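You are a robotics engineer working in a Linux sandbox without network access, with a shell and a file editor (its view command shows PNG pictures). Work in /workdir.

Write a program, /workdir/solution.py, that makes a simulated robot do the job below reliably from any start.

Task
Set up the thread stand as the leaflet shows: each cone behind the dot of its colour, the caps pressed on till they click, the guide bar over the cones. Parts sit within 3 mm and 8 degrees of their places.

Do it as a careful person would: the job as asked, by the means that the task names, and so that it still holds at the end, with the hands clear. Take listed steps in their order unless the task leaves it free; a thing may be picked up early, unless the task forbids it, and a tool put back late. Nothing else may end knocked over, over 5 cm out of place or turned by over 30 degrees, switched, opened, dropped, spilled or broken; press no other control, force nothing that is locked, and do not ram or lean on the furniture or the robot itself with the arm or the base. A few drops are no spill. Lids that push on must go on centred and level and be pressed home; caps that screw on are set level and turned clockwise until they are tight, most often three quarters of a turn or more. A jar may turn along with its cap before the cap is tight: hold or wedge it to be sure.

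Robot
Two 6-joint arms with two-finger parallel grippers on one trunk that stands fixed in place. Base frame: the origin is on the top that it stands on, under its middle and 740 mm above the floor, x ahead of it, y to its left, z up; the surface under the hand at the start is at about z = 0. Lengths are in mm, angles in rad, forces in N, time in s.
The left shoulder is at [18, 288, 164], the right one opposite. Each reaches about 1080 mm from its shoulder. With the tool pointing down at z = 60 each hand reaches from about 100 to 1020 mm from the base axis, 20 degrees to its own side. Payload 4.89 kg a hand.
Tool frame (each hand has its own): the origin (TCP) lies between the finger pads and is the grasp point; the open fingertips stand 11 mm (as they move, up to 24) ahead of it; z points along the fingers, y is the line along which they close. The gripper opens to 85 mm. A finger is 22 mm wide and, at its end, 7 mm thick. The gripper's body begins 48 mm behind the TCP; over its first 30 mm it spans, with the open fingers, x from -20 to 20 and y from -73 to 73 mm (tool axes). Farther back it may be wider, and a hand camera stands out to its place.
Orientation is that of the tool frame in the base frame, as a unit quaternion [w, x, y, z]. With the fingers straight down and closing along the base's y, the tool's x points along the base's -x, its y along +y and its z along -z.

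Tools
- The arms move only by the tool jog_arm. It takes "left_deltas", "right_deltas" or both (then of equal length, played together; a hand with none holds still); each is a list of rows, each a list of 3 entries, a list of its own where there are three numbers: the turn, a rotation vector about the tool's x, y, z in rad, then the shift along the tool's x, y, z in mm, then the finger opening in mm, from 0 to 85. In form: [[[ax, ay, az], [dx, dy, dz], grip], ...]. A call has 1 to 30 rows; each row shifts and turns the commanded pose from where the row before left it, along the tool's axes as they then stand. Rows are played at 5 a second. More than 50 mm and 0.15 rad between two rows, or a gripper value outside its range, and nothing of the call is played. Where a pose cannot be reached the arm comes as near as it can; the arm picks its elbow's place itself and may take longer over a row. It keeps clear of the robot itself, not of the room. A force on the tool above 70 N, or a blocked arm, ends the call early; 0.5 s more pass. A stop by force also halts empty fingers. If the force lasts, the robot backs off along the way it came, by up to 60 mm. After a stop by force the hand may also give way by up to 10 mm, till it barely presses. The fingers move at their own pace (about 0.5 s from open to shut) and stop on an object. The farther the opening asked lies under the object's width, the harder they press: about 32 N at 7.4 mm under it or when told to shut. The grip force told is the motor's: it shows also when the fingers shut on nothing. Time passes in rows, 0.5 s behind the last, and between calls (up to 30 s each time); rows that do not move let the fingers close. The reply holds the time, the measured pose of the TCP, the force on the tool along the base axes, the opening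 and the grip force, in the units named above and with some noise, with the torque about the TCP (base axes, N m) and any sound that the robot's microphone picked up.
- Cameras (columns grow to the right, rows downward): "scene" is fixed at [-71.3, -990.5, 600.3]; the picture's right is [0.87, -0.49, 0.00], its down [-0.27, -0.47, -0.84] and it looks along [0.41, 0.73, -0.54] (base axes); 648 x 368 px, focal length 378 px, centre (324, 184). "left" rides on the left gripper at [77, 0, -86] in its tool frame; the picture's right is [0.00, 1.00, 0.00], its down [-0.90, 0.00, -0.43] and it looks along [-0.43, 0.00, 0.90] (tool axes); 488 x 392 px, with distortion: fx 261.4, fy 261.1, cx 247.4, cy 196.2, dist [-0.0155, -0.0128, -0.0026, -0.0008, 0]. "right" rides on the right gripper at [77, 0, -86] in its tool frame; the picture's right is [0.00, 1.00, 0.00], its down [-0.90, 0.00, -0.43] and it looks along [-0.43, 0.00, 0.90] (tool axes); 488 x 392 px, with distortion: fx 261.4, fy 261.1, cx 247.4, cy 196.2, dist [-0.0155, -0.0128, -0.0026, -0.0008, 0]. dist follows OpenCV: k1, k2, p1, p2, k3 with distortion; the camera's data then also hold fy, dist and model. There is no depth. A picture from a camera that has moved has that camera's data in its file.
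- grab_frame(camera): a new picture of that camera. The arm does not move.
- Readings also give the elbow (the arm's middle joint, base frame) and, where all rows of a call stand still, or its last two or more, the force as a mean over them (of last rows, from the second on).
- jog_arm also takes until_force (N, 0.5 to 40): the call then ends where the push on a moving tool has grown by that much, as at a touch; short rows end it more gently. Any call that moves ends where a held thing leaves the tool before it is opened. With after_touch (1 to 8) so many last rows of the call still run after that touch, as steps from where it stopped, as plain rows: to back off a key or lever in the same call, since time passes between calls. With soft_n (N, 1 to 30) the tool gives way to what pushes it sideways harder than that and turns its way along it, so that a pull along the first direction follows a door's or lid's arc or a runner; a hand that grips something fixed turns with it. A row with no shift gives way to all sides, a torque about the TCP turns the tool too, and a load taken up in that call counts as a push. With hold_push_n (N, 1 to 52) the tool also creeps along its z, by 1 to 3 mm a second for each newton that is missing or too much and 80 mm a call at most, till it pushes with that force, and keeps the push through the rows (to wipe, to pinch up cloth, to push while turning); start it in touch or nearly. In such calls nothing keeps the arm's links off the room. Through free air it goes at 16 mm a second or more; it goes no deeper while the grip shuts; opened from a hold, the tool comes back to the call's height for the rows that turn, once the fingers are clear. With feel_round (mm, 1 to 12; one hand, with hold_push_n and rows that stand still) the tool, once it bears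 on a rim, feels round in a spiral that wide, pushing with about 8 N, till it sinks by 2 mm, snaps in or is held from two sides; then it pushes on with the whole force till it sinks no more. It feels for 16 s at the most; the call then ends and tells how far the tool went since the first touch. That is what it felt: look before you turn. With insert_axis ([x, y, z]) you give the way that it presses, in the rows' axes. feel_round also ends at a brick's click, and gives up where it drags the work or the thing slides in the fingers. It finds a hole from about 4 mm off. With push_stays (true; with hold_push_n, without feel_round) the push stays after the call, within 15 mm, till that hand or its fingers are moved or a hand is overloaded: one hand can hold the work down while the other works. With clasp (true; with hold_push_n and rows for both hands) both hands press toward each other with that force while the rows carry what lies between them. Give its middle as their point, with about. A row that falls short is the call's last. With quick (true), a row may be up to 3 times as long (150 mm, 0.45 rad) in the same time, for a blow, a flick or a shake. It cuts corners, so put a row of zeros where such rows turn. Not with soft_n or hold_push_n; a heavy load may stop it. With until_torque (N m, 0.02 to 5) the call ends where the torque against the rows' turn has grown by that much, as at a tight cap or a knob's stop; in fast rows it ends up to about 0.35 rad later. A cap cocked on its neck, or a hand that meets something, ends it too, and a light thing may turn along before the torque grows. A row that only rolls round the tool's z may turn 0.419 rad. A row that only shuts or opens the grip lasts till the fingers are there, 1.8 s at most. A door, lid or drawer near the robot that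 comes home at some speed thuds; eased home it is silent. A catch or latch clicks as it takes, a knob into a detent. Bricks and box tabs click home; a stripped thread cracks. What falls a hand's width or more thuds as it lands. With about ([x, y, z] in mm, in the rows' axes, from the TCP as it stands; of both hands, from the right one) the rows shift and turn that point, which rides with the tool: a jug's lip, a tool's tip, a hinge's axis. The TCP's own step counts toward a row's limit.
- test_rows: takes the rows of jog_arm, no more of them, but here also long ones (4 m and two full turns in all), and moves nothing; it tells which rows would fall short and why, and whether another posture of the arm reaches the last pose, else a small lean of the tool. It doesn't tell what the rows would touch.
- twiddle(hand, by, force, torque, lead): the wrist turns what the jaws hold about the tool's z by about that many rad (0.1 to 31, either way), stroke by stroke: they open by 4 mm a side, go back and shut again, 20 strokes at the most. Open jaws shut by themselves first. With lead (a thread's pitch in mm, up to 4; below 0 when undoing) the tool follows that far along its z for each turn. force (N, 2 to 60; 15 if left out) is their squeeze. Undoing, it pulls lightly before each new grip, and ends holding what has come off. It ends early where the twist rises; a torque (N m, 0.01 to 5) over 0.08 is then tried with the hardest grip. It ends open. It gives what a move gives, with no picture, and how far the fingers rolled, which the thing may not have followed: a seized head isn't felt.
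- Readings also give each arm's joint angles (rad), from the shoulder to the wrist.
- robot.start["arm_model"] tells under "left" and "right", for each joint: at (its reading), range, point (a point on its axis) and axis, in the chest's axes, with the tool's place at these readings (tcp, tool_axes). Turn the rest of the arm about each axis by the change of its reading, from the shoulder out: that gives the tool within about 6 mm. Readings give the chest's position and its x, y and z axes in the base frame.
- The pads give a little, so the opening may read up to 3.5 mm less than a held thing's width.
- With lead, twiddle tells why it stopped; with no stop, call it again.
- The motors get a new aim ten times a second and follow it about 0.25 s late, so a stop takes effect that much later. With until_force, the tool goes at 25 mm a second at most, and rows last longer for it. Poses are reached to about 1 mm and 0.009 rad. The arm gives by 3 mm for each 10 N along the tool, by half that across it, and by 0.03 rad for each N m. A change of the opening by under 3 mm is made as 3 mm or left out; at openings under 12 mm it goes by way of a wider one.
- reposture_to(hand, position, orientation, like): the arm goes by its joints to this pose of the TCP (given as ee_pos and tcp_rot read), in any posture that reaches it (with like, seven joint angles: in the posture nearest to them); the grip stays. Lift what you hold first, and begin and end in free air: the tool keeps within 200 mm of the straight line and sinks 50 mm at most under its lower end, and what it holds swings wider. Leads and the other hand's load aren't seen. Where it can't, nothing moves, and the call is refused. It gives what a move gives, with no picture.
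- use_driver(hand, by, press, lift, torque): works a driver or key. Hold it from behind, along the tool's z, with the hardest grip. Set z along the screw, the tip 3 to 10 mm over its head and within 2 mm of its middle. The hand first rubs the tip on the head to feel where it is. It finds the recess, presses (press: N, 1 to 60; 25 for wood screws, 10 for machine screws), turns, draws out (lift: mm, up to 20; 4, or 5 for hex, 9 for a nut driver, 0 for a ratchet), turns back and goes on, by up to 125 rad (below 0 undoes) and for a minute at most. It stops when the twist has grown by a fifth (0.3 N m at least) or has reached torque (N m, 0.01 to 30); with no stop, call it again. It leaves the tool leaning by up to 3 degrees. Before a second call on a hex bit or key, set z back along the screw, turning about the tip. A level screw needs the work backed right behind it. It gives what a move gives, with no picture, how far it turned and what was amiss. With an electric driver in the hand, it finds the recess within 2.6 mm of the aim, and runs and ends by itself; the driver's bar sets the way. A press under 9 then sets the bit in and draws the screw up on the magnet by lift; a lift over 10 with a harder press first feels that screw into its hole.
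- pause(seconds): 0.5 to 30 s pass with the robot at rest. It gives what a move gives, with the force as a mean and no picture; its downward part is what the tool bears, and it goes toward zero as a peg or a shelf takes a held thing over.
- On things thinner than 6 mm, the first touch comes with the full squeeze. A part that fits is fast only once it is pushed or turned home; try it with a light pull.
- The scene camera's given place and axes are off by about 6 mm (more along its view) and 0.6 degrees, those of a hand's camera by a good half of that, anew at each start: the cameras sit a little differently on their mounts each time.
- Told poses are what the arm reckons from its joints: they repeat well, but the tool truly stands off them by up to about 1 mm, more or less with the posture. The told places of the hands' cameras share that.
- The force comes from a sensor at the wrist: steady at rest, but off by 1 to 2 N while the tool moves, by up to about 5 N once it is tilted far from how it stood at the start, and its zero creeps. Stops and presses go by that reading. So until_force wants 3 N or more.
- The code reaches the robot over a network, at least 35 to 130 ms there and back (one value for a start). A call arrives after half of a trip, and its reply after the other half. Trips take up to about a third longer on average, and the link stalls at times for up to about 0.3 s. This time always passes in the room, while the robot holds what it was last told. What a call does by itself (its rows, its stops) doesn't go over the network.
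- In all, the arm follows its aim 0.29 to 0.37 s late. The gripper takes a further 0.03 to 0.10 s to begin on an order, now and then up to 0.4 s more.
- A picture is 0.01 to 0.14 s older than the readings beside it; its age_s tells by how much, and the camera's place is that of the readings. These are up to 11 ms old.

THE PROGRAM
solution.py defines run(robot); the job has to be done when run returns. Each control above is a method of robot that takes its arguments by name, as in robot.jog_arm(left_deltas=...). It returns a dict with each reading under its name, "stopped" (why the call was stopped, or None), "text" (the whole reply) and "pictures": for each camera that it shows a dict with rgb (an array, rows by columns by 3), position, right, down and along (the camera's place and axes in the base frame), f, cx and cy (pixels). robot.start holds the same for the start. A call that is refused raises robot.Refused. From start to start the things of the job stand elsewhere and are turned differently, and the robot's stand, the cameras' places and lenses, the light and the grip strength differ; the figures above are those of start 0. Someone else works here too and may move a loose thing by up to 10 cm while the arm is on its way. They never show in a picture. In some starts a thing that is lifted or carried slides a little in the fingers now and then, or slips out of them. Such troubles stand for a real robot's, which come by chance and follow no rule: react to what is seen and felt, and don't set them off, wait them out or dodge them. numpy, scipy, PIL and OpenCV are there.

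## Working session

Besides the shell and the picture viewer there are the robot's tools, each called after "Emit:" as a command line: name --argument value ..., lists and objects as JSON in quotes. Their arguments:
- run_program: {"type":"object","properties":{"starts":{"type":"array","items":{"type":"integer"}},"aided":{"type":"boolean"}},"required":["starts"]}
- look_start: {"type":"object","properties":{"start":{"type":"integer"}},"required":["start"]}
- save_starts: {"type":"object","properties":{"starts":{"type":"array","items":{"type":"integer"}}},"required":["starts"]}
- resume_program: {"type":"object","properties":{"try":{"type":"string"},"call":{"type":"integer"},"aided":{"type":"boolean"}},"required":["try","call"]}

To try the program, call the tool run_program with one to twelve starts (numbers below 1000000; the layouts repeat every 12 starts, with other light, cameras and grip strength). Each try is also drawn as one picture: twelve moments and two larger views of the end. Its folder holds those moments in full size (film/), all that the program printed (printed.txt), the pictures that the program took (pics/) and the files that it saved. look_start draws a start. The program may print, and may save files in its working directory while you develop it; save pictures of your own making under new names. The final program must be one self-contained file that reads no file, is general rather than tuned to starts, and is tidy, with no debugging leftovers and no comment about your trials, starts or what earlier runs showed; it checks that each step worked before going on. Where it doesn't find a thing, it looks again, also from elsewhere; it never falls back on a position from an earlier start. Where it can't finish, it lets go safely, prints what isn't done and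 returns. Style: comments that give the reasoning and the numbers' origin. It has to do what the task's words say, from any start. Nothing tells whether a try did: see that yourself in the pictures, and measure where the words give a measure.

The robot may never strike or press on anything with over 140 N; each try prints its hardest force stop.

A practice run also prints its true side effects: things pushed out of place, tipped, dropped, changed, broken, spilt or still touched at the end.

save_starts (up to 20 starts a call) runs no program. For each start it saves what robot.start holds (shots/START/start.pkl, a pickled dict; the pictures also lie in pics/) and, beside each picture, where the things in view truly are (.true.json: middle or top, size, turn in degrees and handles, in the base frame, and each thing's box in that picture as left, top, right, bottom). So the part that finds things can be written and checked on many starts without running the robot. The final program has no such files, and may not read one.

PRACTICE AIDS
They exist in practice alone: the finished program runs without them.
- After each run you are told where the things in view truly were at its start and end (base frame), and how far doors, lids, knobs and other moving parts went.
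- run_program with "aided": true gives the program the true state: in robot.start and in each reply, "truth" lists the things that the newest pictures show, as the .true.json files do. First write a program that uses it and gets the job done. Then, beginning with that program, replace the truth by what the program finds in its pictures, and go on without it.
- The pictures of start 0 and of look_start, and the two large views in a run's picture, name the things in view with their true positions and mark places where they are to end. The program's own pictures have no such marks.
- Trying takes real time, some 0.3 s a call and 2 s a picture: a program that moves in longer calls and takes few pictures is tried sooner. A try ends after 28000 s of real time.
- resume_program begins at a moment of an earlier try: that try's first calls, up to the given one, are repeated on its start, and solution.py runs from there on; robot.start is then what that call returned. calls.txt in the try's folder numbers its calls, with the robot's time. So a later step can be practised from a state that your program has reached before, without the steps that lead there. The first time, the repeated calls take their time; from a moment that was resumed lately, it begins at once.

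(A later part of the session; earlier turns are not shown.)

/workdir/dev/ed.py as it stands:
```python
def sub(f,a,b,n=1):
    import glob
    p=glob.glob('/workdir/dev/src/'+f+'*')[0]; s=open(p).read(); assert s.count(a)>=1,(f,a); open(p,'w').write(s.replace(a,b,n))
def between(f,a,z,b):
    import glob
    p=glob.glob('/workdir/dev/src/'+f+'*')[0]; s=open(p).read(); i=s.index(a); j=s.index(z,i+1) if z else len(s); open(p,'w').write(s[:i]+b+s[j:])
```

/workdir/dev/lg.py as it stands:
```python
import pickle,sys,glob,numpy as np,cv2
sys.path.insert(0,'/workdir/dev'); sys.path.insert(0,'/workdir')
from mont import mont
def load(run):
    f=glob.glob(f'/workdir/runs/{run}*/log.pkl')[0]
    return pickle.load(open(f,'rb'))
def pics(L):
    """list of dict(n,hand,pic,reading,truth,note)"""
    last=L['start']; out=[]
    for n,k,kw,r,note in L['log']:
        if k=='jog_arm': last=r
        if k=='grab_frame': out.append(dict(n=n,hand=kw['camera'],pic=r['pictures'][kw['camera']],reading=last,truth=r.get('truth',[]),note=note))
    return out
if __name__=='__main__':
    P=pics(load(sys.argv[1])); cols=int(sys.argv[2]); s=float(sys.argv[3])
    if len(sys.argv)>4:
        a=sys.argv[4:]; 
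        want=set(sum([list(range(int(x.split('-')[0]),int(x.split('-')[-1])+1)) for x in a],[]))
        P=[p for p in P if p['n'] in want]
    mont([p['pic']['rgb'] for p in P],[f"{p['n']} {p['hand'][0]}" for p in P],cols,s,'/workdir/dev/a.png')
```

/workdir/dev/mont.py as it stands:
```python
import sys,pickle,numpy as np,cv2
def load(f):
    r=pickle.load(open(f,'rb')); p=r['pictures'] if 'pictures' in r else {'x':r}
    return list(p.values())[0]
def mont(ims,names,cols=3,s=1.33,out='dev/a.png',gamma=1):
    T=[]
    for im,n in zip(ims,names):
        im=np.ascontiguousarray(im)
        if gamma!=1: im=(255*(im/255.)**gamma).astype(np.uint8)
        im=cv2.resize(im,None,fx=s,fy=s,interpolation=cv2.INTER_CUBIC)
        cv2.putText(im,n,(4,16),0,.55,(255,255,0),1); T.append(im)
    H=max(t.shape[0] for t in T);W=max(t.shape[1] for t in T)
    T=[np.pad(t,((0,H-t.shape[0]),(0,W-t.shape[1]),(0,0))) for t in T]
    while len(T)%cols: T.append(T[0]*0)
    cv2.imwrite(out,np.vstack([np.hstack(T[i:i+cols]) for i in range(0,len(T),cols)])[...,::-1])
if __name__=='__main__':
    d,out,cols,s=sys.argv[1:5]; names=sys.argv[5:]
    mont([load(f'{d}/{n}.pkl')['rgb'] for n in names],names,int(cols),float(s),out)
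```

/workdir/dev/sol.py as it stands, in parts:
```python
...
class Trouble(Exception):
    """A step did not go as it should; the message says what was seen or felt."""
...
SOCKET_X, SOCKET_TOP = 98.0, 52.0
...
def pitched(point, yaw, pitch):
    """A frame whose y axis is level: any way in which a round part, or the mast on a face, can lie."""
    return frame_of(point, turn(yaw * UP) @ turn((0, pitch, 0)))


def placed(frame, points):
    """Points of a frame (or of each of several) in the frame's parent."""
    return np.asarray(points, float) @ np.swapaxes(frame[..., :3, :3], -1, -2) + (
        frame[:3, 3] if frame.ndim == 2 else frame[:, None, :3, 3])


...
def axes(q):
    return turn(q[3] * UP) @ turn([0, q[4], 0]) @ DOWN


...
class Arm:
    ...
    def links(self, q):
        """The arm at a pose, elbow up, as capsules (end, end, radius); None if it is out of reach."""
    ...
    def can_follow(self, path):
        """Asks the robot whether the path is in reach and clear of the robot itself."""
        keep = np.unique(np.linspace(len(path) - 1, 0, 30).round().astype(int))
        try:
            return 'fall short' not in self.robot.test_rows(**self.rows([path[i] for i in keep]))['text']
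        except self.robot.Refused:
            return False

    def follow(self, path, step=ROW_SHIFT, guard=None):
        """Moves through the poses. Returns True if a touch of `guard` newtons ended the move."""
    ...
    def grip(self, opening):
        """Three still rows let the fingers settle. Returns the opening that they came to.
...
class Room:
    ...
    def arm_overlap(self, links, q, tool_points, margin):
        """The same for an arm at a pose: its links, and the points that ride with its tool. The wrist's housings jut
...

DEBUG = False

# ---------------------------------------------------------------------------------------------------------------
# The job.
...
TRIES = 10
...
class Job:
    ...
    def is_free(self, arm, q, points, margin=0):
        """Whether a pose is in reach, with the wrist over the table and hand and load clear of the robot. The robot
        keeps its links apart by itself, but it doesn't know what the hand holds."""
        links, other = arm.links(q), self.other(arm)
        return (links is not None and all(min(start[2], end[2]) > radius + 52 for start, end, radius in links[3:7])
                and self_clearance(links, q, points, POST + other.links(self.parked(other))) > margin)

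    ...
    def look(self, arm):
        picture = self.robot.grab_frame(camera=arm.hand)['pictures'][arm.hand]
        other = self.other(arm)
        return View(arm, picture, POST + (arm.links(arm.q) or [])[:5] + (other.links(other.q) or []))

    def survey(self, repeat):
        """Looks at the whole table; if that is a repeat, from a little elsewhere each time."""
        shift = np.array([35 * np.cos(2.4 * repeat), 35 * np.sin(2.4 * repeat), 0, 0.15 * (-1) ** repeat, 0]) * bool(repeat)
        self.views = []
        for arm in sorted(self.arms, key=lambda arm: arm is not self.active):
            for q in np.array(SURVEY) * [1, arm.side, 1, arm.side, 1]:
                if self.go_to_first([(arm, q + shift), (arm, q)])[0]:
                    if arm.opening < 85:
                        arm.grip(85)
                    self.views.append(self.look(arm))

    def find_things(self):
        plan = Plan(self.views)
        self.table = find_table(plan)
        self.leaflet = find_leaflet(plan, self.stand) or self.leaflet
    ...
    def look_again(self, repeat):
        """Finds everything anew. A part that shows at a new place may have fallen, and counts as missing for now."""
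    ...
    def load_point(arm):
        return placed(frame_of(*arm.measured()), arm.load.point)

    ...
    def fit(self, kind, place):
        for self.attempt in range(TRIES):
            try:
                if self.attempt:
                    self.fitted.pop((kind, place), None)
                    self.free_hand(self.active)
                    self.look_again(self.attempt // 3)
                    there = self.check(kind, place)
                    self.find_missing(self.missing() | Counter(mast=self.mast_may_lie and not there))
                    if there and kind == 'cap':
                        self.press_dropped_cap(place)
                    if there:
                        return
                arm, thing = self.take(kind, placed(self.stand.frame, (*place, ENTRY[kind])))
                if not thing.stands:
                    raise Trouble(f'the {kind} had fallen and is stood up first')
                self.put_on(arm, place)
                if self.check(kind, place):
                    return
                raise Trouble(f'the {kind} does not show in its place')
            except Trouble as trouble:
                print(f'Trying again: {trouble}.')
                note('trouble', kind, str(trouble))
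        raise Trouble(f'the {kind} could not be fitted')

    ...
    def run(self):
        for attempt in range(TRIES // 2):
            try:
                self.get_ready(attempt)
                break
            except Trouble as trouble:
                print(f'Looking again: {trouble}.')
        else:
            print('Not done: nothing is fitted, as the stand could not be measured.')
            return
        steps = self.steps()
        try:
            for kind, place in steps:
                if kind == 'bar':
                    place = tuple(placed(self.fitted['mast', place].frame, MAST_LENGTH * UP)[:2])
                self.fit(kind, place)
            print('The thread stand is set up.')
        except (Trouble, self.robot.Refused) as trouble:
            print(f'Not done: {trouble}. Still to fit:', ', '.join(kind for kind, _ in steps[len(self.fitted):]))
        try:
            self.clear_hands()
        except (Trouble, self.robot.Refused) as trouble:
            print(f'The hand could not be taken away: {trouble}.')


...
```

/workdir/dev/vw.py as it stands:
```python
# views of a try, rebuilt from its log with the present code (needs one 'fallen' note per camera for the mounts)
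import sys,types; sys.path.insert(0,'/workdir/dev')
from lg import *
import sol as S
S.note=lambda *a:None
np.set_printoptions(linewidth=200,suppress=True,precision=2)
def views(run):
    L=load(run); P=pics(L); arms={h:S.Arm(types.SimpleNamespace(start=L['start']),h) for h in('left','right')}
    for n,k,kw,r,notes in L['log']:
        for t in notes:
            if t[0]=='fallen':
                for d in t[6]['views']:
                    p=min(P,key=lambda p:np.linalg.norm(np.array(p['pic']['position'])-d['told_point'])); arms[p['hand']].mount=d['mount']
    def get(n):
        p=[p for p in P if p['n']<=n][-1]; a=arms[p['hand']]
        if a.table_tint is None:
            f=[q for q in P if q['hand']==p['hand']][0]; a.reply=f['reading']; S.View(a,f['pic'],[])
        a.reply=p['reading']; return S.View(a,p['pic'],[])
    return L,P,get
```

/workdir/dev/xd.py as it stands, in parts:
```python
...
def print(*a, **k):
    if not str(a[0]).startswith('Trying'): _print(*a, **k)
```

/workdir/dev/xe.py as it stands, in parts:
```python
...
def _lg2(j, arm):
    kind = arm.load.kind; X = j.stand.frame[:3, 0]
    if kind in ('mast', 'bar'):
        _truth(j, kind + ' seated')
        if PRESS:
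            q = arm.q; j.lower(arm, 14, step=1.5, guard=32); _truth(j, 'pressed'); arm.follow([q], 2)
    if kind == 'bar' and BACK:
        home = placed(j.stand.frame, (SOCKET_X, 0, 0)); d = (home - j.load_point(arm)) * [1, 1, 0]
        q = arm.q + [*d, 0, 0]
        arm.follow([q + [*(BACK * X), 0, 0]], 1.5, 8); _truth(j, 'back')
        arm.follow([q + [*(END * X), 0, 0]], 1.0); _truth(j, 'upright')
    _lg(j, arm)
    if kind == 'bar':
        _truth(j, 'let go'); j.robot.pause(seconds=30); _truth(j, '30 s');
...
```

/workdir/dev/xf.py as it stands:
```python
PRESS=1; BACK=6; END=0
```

```bash
cd /workdir/dev; python - <<'E'
from lg import *
L=load('037_start52')
for n,k,kw,r,nt in L['log'][20:36]:
    if k=='jog_arm': R=kw['right_deltas']; print(n,len(R),np.round(np.sum([x[1] for x in R],0),1),kw.get('until_force'),r['right_ee_pos'],r['right_contact_force'],(r['stopped'] or '')[:150])
E
python tr.py 036_start69 505 514 | cut -c1-130
```

```text
21 10 [-0.1 -0.  14. ] 32 [426.5, -80.4, 201.4] [-1.2, -0.3, 31.4] 
22 3 [0 0 0] None [426.7, -80.4, 201.4] [-1.2, -0.6, 31.1] 
24 13 [-106.3  314.6  -22.2] None [518.5, 238.6, 207.8] [0.3, 0.2, -0.3] 
25 3 [0 0 0] None [518.6, 238.1, 207.6] [0.3, -0.4, -0.3] 
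27 4 [  0.3  41.  -15.5] None [518.6, 279.9, 222.9] [0.2, -0.6, -0.6] 
28 11 [-0.1  0.  32. ] 4.0 [518.7, 279.8, 191.5] [-0.2, 0.0, -0.4] 
29 11 [-0.  0. 16.] 4.0 [518.4, 280.1, 183.6] [-0.1, -0.3, 0.8] stopped in row 9 (right hand): the force on the tool changed by as much as was asked; the commanded pose now lies on the row's line, as far along as t
31 10 [ 0. -0. 14.] 32 [518.6, 280.3, 183.4] [-1.4, -0.6, 23.6] 
32 3 [0 0 0] None [518.7, 280.3, 183.4] [-1.1, -0.3, 23.5] 
34 5 [ 80.   -0.3 -40. ] None [438.5, 279.3, 209.8] [0.5, -0.1, -1.0] 
35 3 [0 0 0] None [438.5, 279.3, 209.7] [0.4, -0.5, -0.9] 
507   # load yellow [362.2 125.5 142.1 lean 0.0 0.1] [0.406, 0.7, -0.238, -0.001] 0.71
508 t539 r 11 g 0.0 [363.3 125.4 126.2] w 44.8 gf 24.9 F [0.  0.1 0.9] stopped in row 7 (right hand): the force on the tool change
509   # seat yellow 0.69 0
513   # check yellow [362.8 124.6 31.2 lean 0.0 0.0] 0.84
```

```bash
cd /workdir/dev; sed -i 's/j.lower(arm, 14, step=1.5, guard=32)/j.lower(arm, 25, step=1.5, guard=30)/' xe.py; ./build.sh dev/xf.py dev/xe.py dev/xr52.py
```

```text
(no output)
```

Emit:
resume_program --try "026_start52" --call 618 --aided true

```text
start 52: the program ran to its end; ended at 861 s after 66 calls; force stops 0; side effects: none; picture: runs/038_start52/film.png
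truly, at the start (base frame, mm): thread stand base middle [379.0, -84.0, 74.0], turned -85.0 degrees; felt pad middle [402.0, 323.0, 5.0], turned 38.0 degrees; cone holder middle [102.0, -134.0, 24.0], turned 2.0 degrees; yellow thread cone middle [505.0, -403.0, 53.0], turned -96.0 degrees; felt pad middle [219.0, 363.0, 5.0], turned 121.0 degrees; cone holder middle [305.0, -543.0, 24.0], turned 90.0 degrees; green thread cone middle [431.0, 144.0, 53.0], turned -91.0 degrees; felt pad middle [130.0, -16.0, 5.0], turned 55.0 degrees; cone holder middle [219.0, -437.0, 24.0], turned -153.0 degrees; red thread cone middle [402.0, -352.0, 53.0], turned -87.0 degrees; felt pad middle [195.0, 128.0, 5.0], turned -126.0 degrees; cone holder middle [149.0, -223.0, 24.0], turned -60.0 degrees; blue thread cone middle [453.0, 227.0, 53.0], turned -117.0 degrees; square mast middle [549.0, -515.0, 111.0], turned -59.0 degrees; thread guide bar middle [245.0, -100.0, 13.0], turned -90.0 degrees; spool cap middle [323.0, 206.0, 8.0], turned -91.0 degrees
truly, at the end (base frame, mm): thread stand base middle [379.0, -84.0, 74.0], turned -85.0 degrees; felt pad middle [368.0, -43.0, 22.0], turned 51.0 degrees; yellow thread cone middle [361.0, 41.0, 83.0], turned -76.0 degrees; felt pad middle [360.0, 43.0, 22.0], turned 138.0 degrees; green thread cone middle [367.0, -44.0, 83.0], turned -71.0 degrees; felt pad middle [382.0, -212.0, 22.0], turned 18.0 degrees; red thread cone middle [375.0, -127.0, 83.0], turned -83.0 degrees; felt pad middle [375.0, -127.0, 22.0], turned 177.0 degrees; blue thread cone middle [382.0, -213.0, 83.0], turned -158.0 degrees; square mast middle [424.0, -81.0, 123.0], turned 5.0 degrees; thread guide bar middle [396.0, -83.0, 220.0], turned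 -85.0 degrees; spool cap middle [368.0, -42.0, 145.0], turned -67.0 degrees; spool cap middle [361.0, 42.0, 145.0], turned -95.0 degrees; spool cap middle [375.0, -127.0, 145.0], turned -70.0 degrees; spool cap middle [381.0, -212.0, 145.0], turned -127.0 degrees; mast holder middle [548.0, -515.0, 18.0], turned -59.0 degrees
mast seated [('mast', [98.3, 0.3, 123.1], 0)] [-0.3, -0.4, 0.5] 0
pressed [('mast', [99.3, 0.2, 123.1], 1)] [1.5, -0.6, 0.4] 0
bar seated [('mast', [98.4, 0.7, 123.2], 0), (' bar', [73.4, 0.7, 222.2], 0)] [-0.5, -0.5, 1.0] 0
pressed [('mast', [98.4, 0.7, 123.2], 0), (' bar', [73.4, 0.7, 222.2], 0)] [-0.5, -0.5, 1.6] 0
back [('mast', [101.4, -0.5, 123.2], 2), (' bar', [79.3, -0.8, 222.2], 1)] [-2.8, 0.0, 2.1] 0
upright [('mast', [98.4, -0.3, 123.2], 0), (' bar', [73.3, -0.3, 222.2], 0)] [-0.2, 0.0, 2.7] 0
let go [('mast', [96.4, -0.1, 123.2], 1), (' bar', [68.3, 0.1, 220.2], 4)] [-0.3, -0.2, 0.2] 0
30 s [('mast', [96.4, -0.1, 123.2], 1), (' bar', [68.3, 0.1, 220.2], 4)] [-0.3, -0.2, 0.2] 0
The thread stand is set up.
end [('mast', [96.2, -0.1, 123.2], 1), (' bar', [68.2, 0.2, 220.2], 4)] [0.3, -0.3, -0.1] 0
end + 30 [('mast', [96.2, -0.1, 123.2], 1), (' bar', [68.2, 0.2, 220.2], 4)] [0.3, -0.3, -0.1] 0
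cpu 2
```

```bash
cd /workdir/dev; cat > xe.py <<'E'

_lg = Job.let_go
def _truth(j, tag):
    r = j.robot.grab_frame(camera='scene'); T = {u['name']: u for u in r['truth']}
    inv = np.linalg.inv(j.stand.frame)
    return f"{tag} " + ' '.join(f"{placed(inv, T[k]['centre'])[0] - x:.1f}" for k, x in (('square mast', 98), ('thread guide bar', 72.5))) + f" t{T['thread guide bar']['tilt']} F{j.active.reply[j.active.hand + '_contact_force'][0]};"
def _lg2(j, arm):
    kind = arm.load.kind; X = j.stand.frame[:3, 0]
    if kind != 'bar': return _lg(j, arm)
    home = placed(j.stand.frame, (SOCKET_X, 0, 0)); d = (home - j.load_point(arm)) * [1, 1, 0]
    q = arm.q + [*d, 0, 0]; at = q; first = True
    for back, end, sag in VARIANTS:
        if not first:
            arm.follow([q + [*(-3.5 * X), 0, 0]], 2); arm.grip(0)
        first = False
        arm.follow([q + [*(back * X), 0, 0]], 1.5, 10); s = _truth(j, 'back')
        e = q + [*(end * X), 0, sag]; e[:3] += (axes(q) - axes(e)) @ (arm.load.point + arm.load.frame[:3, 2] * 10)
        arm.follow(list(np.linspace(arm.q, e, 8)), 1.0); s += _truth(j, ' end')
        arm.grip(38); s += _truth(j, ' free'); j.robot.pause(seconds=20); s += _truth(j, ' 20s')
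        print(back, end, sag, s)
    _lg(j, arm)
Job.let_go = _lg2
E
echo "VARIANTS=[(7,-0.5,-0.045),(7,-0.5,0),(7,1,0),(7,3,0),(9,0,0),(5,0,0),(-7,0,0)]" > xf.py; ./build.sh dev/xf.py dev/xe.py dev/xr52.py
```

```text
(no output)
```

Emit:
resume_program --try "026_start52" --call 618 --aided true

```text
start 52: the program ran to its end; ended at 997 s after 116 calls; force stops 0; side effects: none; picture: runs/039_start52/film.png
truly, at the start (base frame, mm): thread stand base middle [379.0, -84.0, 74.0], turned -85.0 degrees; felt pad middle [402.0, 323.0, 5.0], turned 38.0 degrees; cone holder middle [102.0, -134.0, 24.0], turned 2.0 degrees; yellow thread cone middle [505.0, -403.0, 53.0], turned -96.0 degrees; felt pad middle [219.0, 363.0, 5.0], turned 121.0 degrees; cone holder middle [305.0, -543.0, 24.0], turned 90.0 degrees; green thread cone middle [431.0, 144.0, 53.0], turned -91.0 degrees; felt pad middle [130.0, -16.0, 5.0], turned 55.0 degrees; cone holder middle [219.0, -437.0, 24.0], turned -153.0 degrees; red thread cone middle [402.0, -352.0, 53.0], turned -87.0 degrees; felt pad middle [195.0, 128.0, 5.0], turned -126.0 degrees; cone holder middle [149.0, -223.0, 24.0], turned -60.0 degrees; blue thread cone middle [453.0, 227.0, 53.0], turned -117.0 degrees; square mast middle [549.0, -515.0, 111.0], turned -59.0 degrees; thread guide bar middle [245.0, -100.0, 13.0], turned -90.0 degrees; spool cap middle [323.0, 206.0, 8.0], turned -91.0 degrees
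truly, at the end (base frame, mm): thread stand base middle [379.0, -84.0, 74.0], turned -85.0 degrees; felt pad middle [368.0, -43.0, 22.0], turned 51.0 degrees; yellow thread cone middle [361.0, 41.0, 83.0], turned -76.0 degrees; felt pad middle [360.0, 43.0, 22.0], turned 138.0 degrees; green thread cone middle [367.0, -44.0, 83.0], turned -71.0 degrees; felt pad middle [382.0, -212.0, 22.0], turned 18.0 degrees; red thread cone middle [375.0, -127.0, 83.0], turned -83.0 degrees; felt pad middle [375.0, -127.0, 22.0], turned 177.0 degrees; blue thread cone middle [382.0, -213.0, 83.0], turned -158.0 degrees; square mast middle [424.0, -81.0, 123.0], turned 5.0 degrees; thread guide bar middle [396.0, -84.0, 220.0], turned -85.0 degrees; spool cap middle [368.0, -42.0, 145.0], turned -67.0 degrees; spool cap middle [361.0, 42.0, 145.0], turned -95.0 degrees; spool cap middle [375.0, -127.0, 145.0], turned -70.0 degrees; spool cap middle [381.0, -212.0, 145.0], turned -127.0 degrees; mast holder middle [548.0, -515.0, 18.0], turned -59.0 degrees
7 -0.5 -0.045 back 3.2 5.6 t0 F-1.9; end -0.8 -1.4 t3 F0.1; free -1.8 -4.4 t4 F0.0; 20s -1.8 -4.4 t4 F0.0;
7 -0.5 0 back 2.2 4.6 t4 F-2.8; end -0.8 -1.5 t4 F-0.5; free -1.8 -4.5 t4 F0.3; 20s -1.8 -4.5 t4 F0.3;
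7 1 0 back 3.3 5.7 t4 F-2.9; end 0.2 0.6 t4 F-1.4; free -1.8 -4.4 t4 F0.0; 20s -1.8 -4.4 t4 F0.0;
7 3 0 back 2.2 4.6 t4 F-2.3; end 1.2 1.6 t4 F-0.6; free -1.8 -4.4 t4 F0.5; 20s -1.8 -4.4 t4 F0.5;
9 0 0 back 3.2 6.6 t3 F-4.6; end 0.2 -0.4 t4 F-0.4; free -1.8 -4.5 t4 F0.2; 20s -1.8 -4.5 t4 F0.2;
5 0 0 back 2.2 3.5 t4 F-2.0; end 0.2 -0.4 t4 F0.0; free -1.8 -4.4 t4 F0.5; 20s -1.8 -4.4 t4 F0.5;
-7 0 0 back -2.8 -7.4 t5 F4.0; end 0.2 -1.5 t4 F-0.5; free -1.8 -4.5 t4 F0.5; 20s -1.8 -4.5 t4 F0.5;
The thread stand is set up.
cpu 3
```

```bash
cd /workdir/dev; cat > /tmp/k1.py <<'E'
import sys; sys.path.insert(0,'/workdir/dev')
from vw import *
NAME={'cap':('spool cap',8),'mast':('square mast',105)}
for run,lo,hi in (('036_start68',505,522),('036_start68',556,610),('036_start67',612,627),('036_start65',452,468)):
    L=load(run); st=[u for n,k,kw,r,nt in L['log'] for u in r.get('truth',[]) if u['name']=='thread stand base'][-1]; print(run)
    for n,k,kw,r,notes in L['log']:
        if k=='grab_frame': T=r['truth']
        if lo<=n<=hi:
            for t in notes:
                if t[0]=='load':
                    c=S.placed(t[2],(0,0,NAME[t[1]][1])); u=min((u for u in T if u['name']==NAME[t[1]][0]),key=lambda u:np.linalg.norm(c-u['centre']))
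                    print('  ',n,t[1],'foot',t[2][:3,3].round(1),'lean',t[2][:2,2].round(3),'mid err',(c-u['centre']).round(1),'tilt',u['tilt'],t[3].round(2),round(t[4],2))
                if t[0] in('peck','seat'): print('  ',n,t[0],t[2],np.round(t[3],1))
            if k=='jog_arm' and r['stopped'] and (run!='036_start68' or n<525 or n>598): h='left' if 'left_deltas' in kw else 'right'; print('  ',n,r[h+'_ee_pos'],r[h+'_contact_force'])
E
python /tmp/k1.py
```

```text
036_start68
   511 cap foot [372.5 -57.6 184.6] lean [ 0. -0.] mid err [ 0.5 84.3 47.6] tilt 0 [-0.12  0.56 -0.41  0.  ] 0.86
   514 [373.1, -58.1, 174.2] [0.9, 1.4, -1.1]
   515 peck (0, 0) [ 0.4 -0.2 -4. ]
   517 cap foot [373.  -58.  180.2] lean [ 0. -0.] mid err [ 1.1 84.  43.2] tilt 0 [ 0.67  0.03 -0.23  0.  ] 0.91
   522 cap foot [372.9 -57.4 143. ] lean [0.01 0.  ] mid err [ 1.  84.6  6. ] tilt 0 [ 0.36  0.04 -0.3   0.  ] 0.87
   522 [373.2, -57.6, 165.3] [1.6, 0.5, -0.6]
036_start68
   563 mast foot [428.3 -99.   87.4] lean [-0. -0.] mid err [ 2.1 -0.5  0.4] tilt 0 [-0.68 -0.19  0.05 -0.  ] 0.72
   567 peck (0, 0) [-0.3  0.4  0.1]
   569 mast foot [ 428.  -101.4   81.4] lean [-0.    0.01] mid err [ 2.6 -0.6 -0.6] tilt 0 [-0.36  0.17  0.12  0.  ] 0.72
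   573 peck (0, 0) [-0.2  0.2 -0.3]
   575 mast foot [ 427.9 -100.    82.1] lean [-0. -0.] mid err [ 2.6 -0.3  0.1] tilt 0 [-0.25 -0.1   0.14 -0.  ] 0.77
   579 peck (2, 0) [ 0.7 -2.  -0.9]
   581 mast foot [ 428.3 -100.6   82.5] lean [ 0. -0.] mid err [ 2.7  0.2 -0.5] tilt 1 [-0.06 -0.1   0.24 -0.  ] 0.81
   585 peck (-2, 0) [-1.8 -0.7 -0.6]
   587 mast foot [ 423.8 -102.    82. ] lean [0.01 0.  ] mid err [ 2.4 -0.6 -1. ] tilt 0 [-0.39  0.28 -0.1   0.01] 0.72
   591 peck (1, 1.8) [ 1.5  2.5 -0.6]
   593 mast foot [427.1 -97.   81.4] lean [ 0.01 -0.01] mid err [ 2.  -0.6 -0.6] tilt 1 [ 0.26 -0.16  0.16  0.  ] 0.65
   597 peck (-1, -1.8) [-1.8 -2.  -0.7]
   599 mast foot [ 425.9 -101.6   81.7] lean [-0.  0.] mid err [ 1.8 -0.6 -0.3] tilt 0 [ 0.15 -0.09  0.13  0.  ] 0.75
   604 mast foot [ 428.1 -101.2   45.5] lean [ 0.   -0.01] mid err [ 1.6 -0.1 -0.5] tilt 1 [-0.02  0.29  0.16  0.01] 0.71
   605 [427.4, -101.8, 203.2] [-0.7, 1.4, 0.7]
   606 seat -0.9846571454957029 0
036_start67
   619 mast foot [434.  -98.4  88.6] lean [0. 0.] mid err [ 1.2 -0.2 25.6] tilt 0 [-0.54  0.39 -0.06 -0.  ] 0.62
   624 mast foot [433.8 -98.8  44.9] lean [-0.  0.] mid err [ 0.5 -0.6 25.9] tilt 0 [ 0.33 -0.08  0.15 -0.  ] 0.55
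   624 [434.4, -98.4, 229.1] [0.1, 0.0, 1.9]
   625 seat 25.71956962926523 0
036_start65
   456 mast foot [467.6  10.   87.3] lean [0.   0.01] mid err [1.7 0.5 0.3] tilt 1 [-0.38 -0.27 -0.09  0.  ] 0.77
   459 [464.9, 10.9, 236.5] [0.7, -0.5, 1.4]
   460 peck (0, 0) [-0.5 -0.5 -0.4]
   462 mast foot [463.5  10.3  83. ] lean [0.02 0.  ] mid err [ 1.3 -0.5 -0. ] tilt 1 [-0.64 -0.31 -0.29  0.02] 0.91
   467 mast foot [466.9  10.5  44.4] lean [-0.01 -0.  ] mid err [ 1.2 -0.6  0.4] tilt 1 [ 0.31 -0.04  0.16 -0.01] 0.79
   468 [464.7, 11.2, 202.7] [0.9, -0.4, 1.1]
```

```bash
cd /workdir/dev; cat > /tmp/k2.py <<'E'
import sys,os; sys.path.insert(0,'/workdir/dev')
from vw import *
A=[];P=[]
for f in sorted(glob.glob('/workdir/runs/02[46]*/log.pkl')+glob.glob('/workdir/runs/036*/log.pkl')+glob.glob('/workdir/runs/018*/log.pkl')):
    L=pickle.load(open(f,'rb')); N=[t for n,k,kw,r,nt in L['log'] for t in nt]
    c=[t for t in N if t[0]=='check' and t[1]=='bar']; m=[t for t in N if t[0]=='load' and t[1]=='mast']
    if not c or not m: continue
    st=c[-1][2]@np.linalg.inv(S.pitched((93.5,0,208),0,-0.07)); A.append(S.placed(np.linalg.inv(st),m[-1][2][:3,3])-(98,0,45))
    P.append(len([t for t in N if t[0]=='peck' and t[1]=='mast']))
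A=np.array(A); print(len(A),A.mean(0),A.std(0),P); print(A[:,0].round(1))
E
python /tmp/k2.py
```

```text
26 [ 0.46 -0.06 -0.18] [0.7  0.46 0.39] [0, 0, 0, 1, 0, 0, 0, 0, 0, 0, 2, 0, 0, 0, 0, 0, 0, 0, 0, 0, 1, 0, 0, 6, 0, 0]
[ 0.7  0.8  0.3  0.3 -0.2  0.5  0.2 -0.   0.1  0.5  3.3  0.6  1.4  0.4 -0.7 -0.2  0.4  0.4 -0.1  0.1  0.7  0.9  0.6  0.5  0.1  0.4]
```

```bash
cd /workdir/dev; cat > build.sh <<'E'
#!/bin/bash
# build.sh [final|extra files...]
cd /workdir
if [ "$1" = final ]; then cat dev/src/*.py | grep -v -E "^ *note\(" > solution.py; else cat dev/src/*.py "$@" dev/dbg.py > solution.py; fi
cat dev/src/*.py > dev/sol.py
E
cat > /tmp/p.py <<'E'
import sys,re; sys.path.insert(0,'/workdir/dev')
from ed import *
p='/workdir/dev/src/55_fallen.py'; s=open(p).read()
s=re.sub(r"\n        if DEBUG:.*","",s).replace("DEBUG = False\n\n","").replace("DEBUG = False\n",""); open(p,'w').write(s.rstrip('\n')+'\n\n\n')
sub('60',"""                    self.views.append(self.look(arm))

""","""                    self.views.append(self.look(arm))
        if not self.views:
            raise Trouble('no clear way to look at the table')

""")
sub('60',"""        for self.attempt in range(TRIES):
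            try:
                if self.attempt:
""","""        \"\"\"One step of the leaflet. After any trouble the hand is freed and the whole table is looked at anew.\"\"\"
        for attempt in range(TRIES):
            self.attempt = attempt
            try:
                if attempt:
""")
sub('60',"self.look_again(self.attempt // 3)","self.look_again(attempt // 3)")
sub('60',"""            except Trouble as trouble:
                print(f'Trying again""","""            except (Trouble, self.robot.Refused) as trouble:
                print(f'Trying again""")
sub('60',"""            except Trouble as trouble:
                print(f'Looking again""","""            except (Trouble, self.robot.Refused) as trouble:
                print(f'Looking again""")
sub('60',"""            if all(self.is_free(arm, q, points) for q in path[1:]) \\
                    and all(room.arm_overlap(arm.links(q), q, points, 15) < -19 for q in path[1:]) \\
                    and arm.can_follow(path + [goal, *then]):
""","""            is_clear = all(self.is_free(arm, q, points) and room.arm_overlap(arm.links(q), q, points, 15) < -19
                           for q in path[1:])
            if is_clear and arm.can_follow(path + [goal, *then]):
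""")
E
python /tmp/p.py; ./build.sh final; cd ..; python -m py_compile solution.py; grep -n '\\$' solution.py; awk 'length>120{print FILENAME":"FNR": "$0}' solution.py; wc -l solution.py; grep -n -i -E "note|debug|_pack" solution.py; sed -n '/def find_missing/,/def locate/p' solution.py
```

```text
solution.py:80:     'cap': [(WHITE, drum((17, 0), (18, 1.5), (18, 2.5), (17, 4))), (WHITE, drum((11, 4), (11, 15), (10.3, CAP_HEIGHT)))],
solution.py:284:         angle = np.arctan2(rise, reach) + np.arccos((span ** 2 + UPPER_ARM ** 2 - FOREARM ** 2) / (2 * span * UPPER_ARM))
solution.py:287:         return [(self.foot, shoulder, 76), (shoulder, shoulder + 1.15 * aside, 62), (shoulder + aside, elbow + aside, 55),
solution.py:868:         in_front = all(placed(np.linalg.inv(thing.frame), (*place, 0))[0] < 15 for thing in things if thing.kind == 'leaflet')
solution.py:918:     """A cap on the plate is white on white and shows by its edges alone, so each way of lying is tried at each place."""
solution.py:978: RIGHTS_ITSELF = {'pad': 0.85, 'holder': 0.55, 'cap': 0.7, 'mast': 0.01, 'bar': 0.6, **dict.fromkeys(THREADS.values(), 0.3)}
solution.py:1112:         shift = np.array([35 * np.cos(2.4 * repeat), 35 * np.sin(2.4 * repeat), 0, 0.15 * (-1) ** repeat, 0]) * bool(repeat)
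solution.py:1189:             places = [place for place in stray_patches(self.views, kind, self.things()) if inside(self.table, place) > 5]
solution.py:1201:                     views = [view for y in (-85, 85) for view in self.look_round(placed(self.stand.frame, (PIN_X, y, 0))[:2])]
solution.py:1272:             return [(thing.yaw + 2 * np.pi * i / count, tilt, 8 * tilt) for i in range(count) for tilt in (0, 0.3, 0.55, 0.75)]
solution.py:1279:                  tilt ** 2 + (tilt - pitch) ** 2 + 30 * shortfall(thing.kind, tilt - pitch) + 60 * abs(askew) * (not any_side))
solution.py:1293:             if roll > (2.8 if thing.stands else np.pi) or not all(self.is_free(arm, at, points, 8) for at in (q, fitting)):
solution.py:1340:                 and inside(self.table, middle + length * way) > min(100, inside(self.table, middle)), range(10, 70, 10)))
solution.py:1342:             for arm, quarter, tilt, height in itertools.product(self.arms, range(4), (0, 0.4, -0.4, 0.8, -0.7), (3, 12)):
solution.py:1478:         # A part that doesn't fit its outline has slid; touch will tell how far. Only a pad is held too lightly for that.
solution.py:1496:             if not (self.bring(arm, over(12, aside)) or self.bring(arm, over(4, aside)) or self.lower(arm, 11, step=1.5)):
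1634 solution.py
    def find_missing(self, wanted):
        """Looks from all round at the places where missing parts may be, the nearest to where one fell first. A fair
        match has to wait till the other places are seen; things that merely look alike score up to about 0.5."""
        for kind, count in wanted.items():
            fair = []
            places = [place for place in stray_patches(self.views, kind, self.things()) if inside(self.table, place) > 5]
            if self.last_held is not None:
                places = sorted(places, key=lambda place: np.linalg.norm(place - self.last_held))[:3] + [self.last_held]
            for _ in range(count):
                while places and not any(thing.match > 0.62 for thing in fair):
                    place = places.pop(0)
                    views = self.look_round(place)
                    if len(views) > 1:
                        thing = find_fallen(views, kind, place, self.things())
                        if not (kind == 'mast' and thing.stands):
                            fair.append(thing)
                if kind == 'cap' and not any(thing.match > 0.62 for thing in fair):
                    views = [view for y in (-85, 85) for view in self.look_round(placed(self.stand.frame, (PIN_X, y, 0))[:2])]
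                    fair.append(find_cap_on_plate(views, self.stand, self.things()[1:]))
                best = max(fair, key=lambda thing: thing.match, default=None)
                if best is None or best.match < 0.43:
                    break
                self.loose = [other for other in self.loose if not other.kind == kind == 'mast'] + [best]
                fair = [thing for thing in fair if np.linalg.norm(thing.point - best.point) > 40]

    def locate(self, view, thing):
```

```bash
cd /workdir; wc -l dev/src/*.py; cat dev/build.sh; awk 'length>120 {print FILENAME": "FNR": "$0}' dev/src/*.py
```

```text
   45 dev/src/00_head.py
  116 dev/src/05_things.py
  204 dev/src/10_arm.py
  163 dev/src/20_view.py
  125 dev/src/30_find.py
  136 dev/src/40_measure.py
   59 dev/src/50_room.py
  102 dev/src/55_fallen.py
  698 dev/src/60_job.py
 1648 total
#!/bin/bash
# build.sh [final|extra files...]
cd /workdir
if [ "$1" = final ]; then cat dev/src/*.py | grep -v -E "^ *note\(" > solution.py; else cat dev/src/*.py "$@" dev/dbg.py > solution.py; fi
cat dev/src/*.py > dev/sol.py
dev/src/05_things.py: 35:     'cap': [(WHITE, drum((17, 0), (18, 1.5), (18, 2.5), (17, 4))), (WHITE, drum((11, 4), (11, 15), (10.3, CAP_HEIGHT)))],
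dev/src/10_arm.py: 123:         angle = np.arctan2(rise, reach) + np.arccos((span ** 2 + UPPER_ARM ** 2 - FOREARM ** 2) / (2 * span * UPPER_ARM))
dev/src/10_arm.py: 126:         return [(self.foot, shoulder, 76), (shoulder, shoulder + 1.15 * aside, 62), (shoulder + aside, elbow + aside, 55),
dev/src/55_fallen.py: 21:         in_front = all(placed(np.linalg.inv(thing.frame), (*place, 0))[0] < 15 for thing in things if thing.kind == 'leaflet')
dev/src/55_fallen.py: 71:     """A cap on the plate is white on white and shows by its edges alone, so each way of lying is tried at each place."""
dev/src/60_job.py: 29: RIGHTS_ITSELF = {'pad': 0.85, 'holder': 0.55, 'cap': 0.7, 'mast': 0.01, 'bar': 0.6, **dict.fromkeys(THREADS.values(), 0.3)}
dev/src/60_job.py: 163:         shift = np.array([35 * np.cos(2.4 * repeat), 35 * np.sin(2.4 * repeat), 0, 0.15 * (-1) ** repeat, 0]) * bool(repeat)
dev/src/60_job.py: 240:             places = [place for place in stray_patches(self.views, kind, self.things()) if inside(self.table, place) > 5]
dev/src/60_job.py: 254:                     views = [view for y in (-85, 85) for view in self.look_round(placed(self.stand.frame, (PIN_X, y, 0))[:2])]
dev/src/60_job.py: 256:                     note('fallen', kind, fair[-1].frame, fair[-1].pitch, fair[-1].match, self.stand.point[:2], _pack(views, self.things()))
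dev/src/60_job.py: 328:             return [(thing.yaw + 2 * np.pi * i / count, tilt, 8 * tilt) for i in range(count) for tilt in (0, 0.3, 0.55, 0.75)]
dev/src/60_job.py: 335:                  tilt ** 2 + (tilt - pitch) ** 2 + 30 * shortfall(thing.kind, tilt - pitch) + 60 * abs(askew) * (not any_side))
dev/src/60_job.py: 349:             if roll > (2.8 if thing.stands else np.pi) or not all(self.is_free(arm, at, points, 8) for at in (q, fitting)):
dev/src/60_job.py: 396:                 and inside(self.table, middle + length * way) > min(100, inside(self.table, middle)), range(10, 70, 10)))
dev/src/60_job.py: 398:             for arm, quarter, tilt, height in itertools.product(self.arms, range(4), (0, 0.4, -0.4, 0.8, -0.7), (3, 12)):
dev/src/60_job.py: 537:         # A part that doesn't fit its outline has slid; touch will tell how far. Only a pad is held too lightly for that.
dev/src/60_job.py: 555:             if not (self.bring(arm, over(12, aside)) or self.bring(arm, over(4, aside)) or self.lower(arm, 11, step=1.5)):
```

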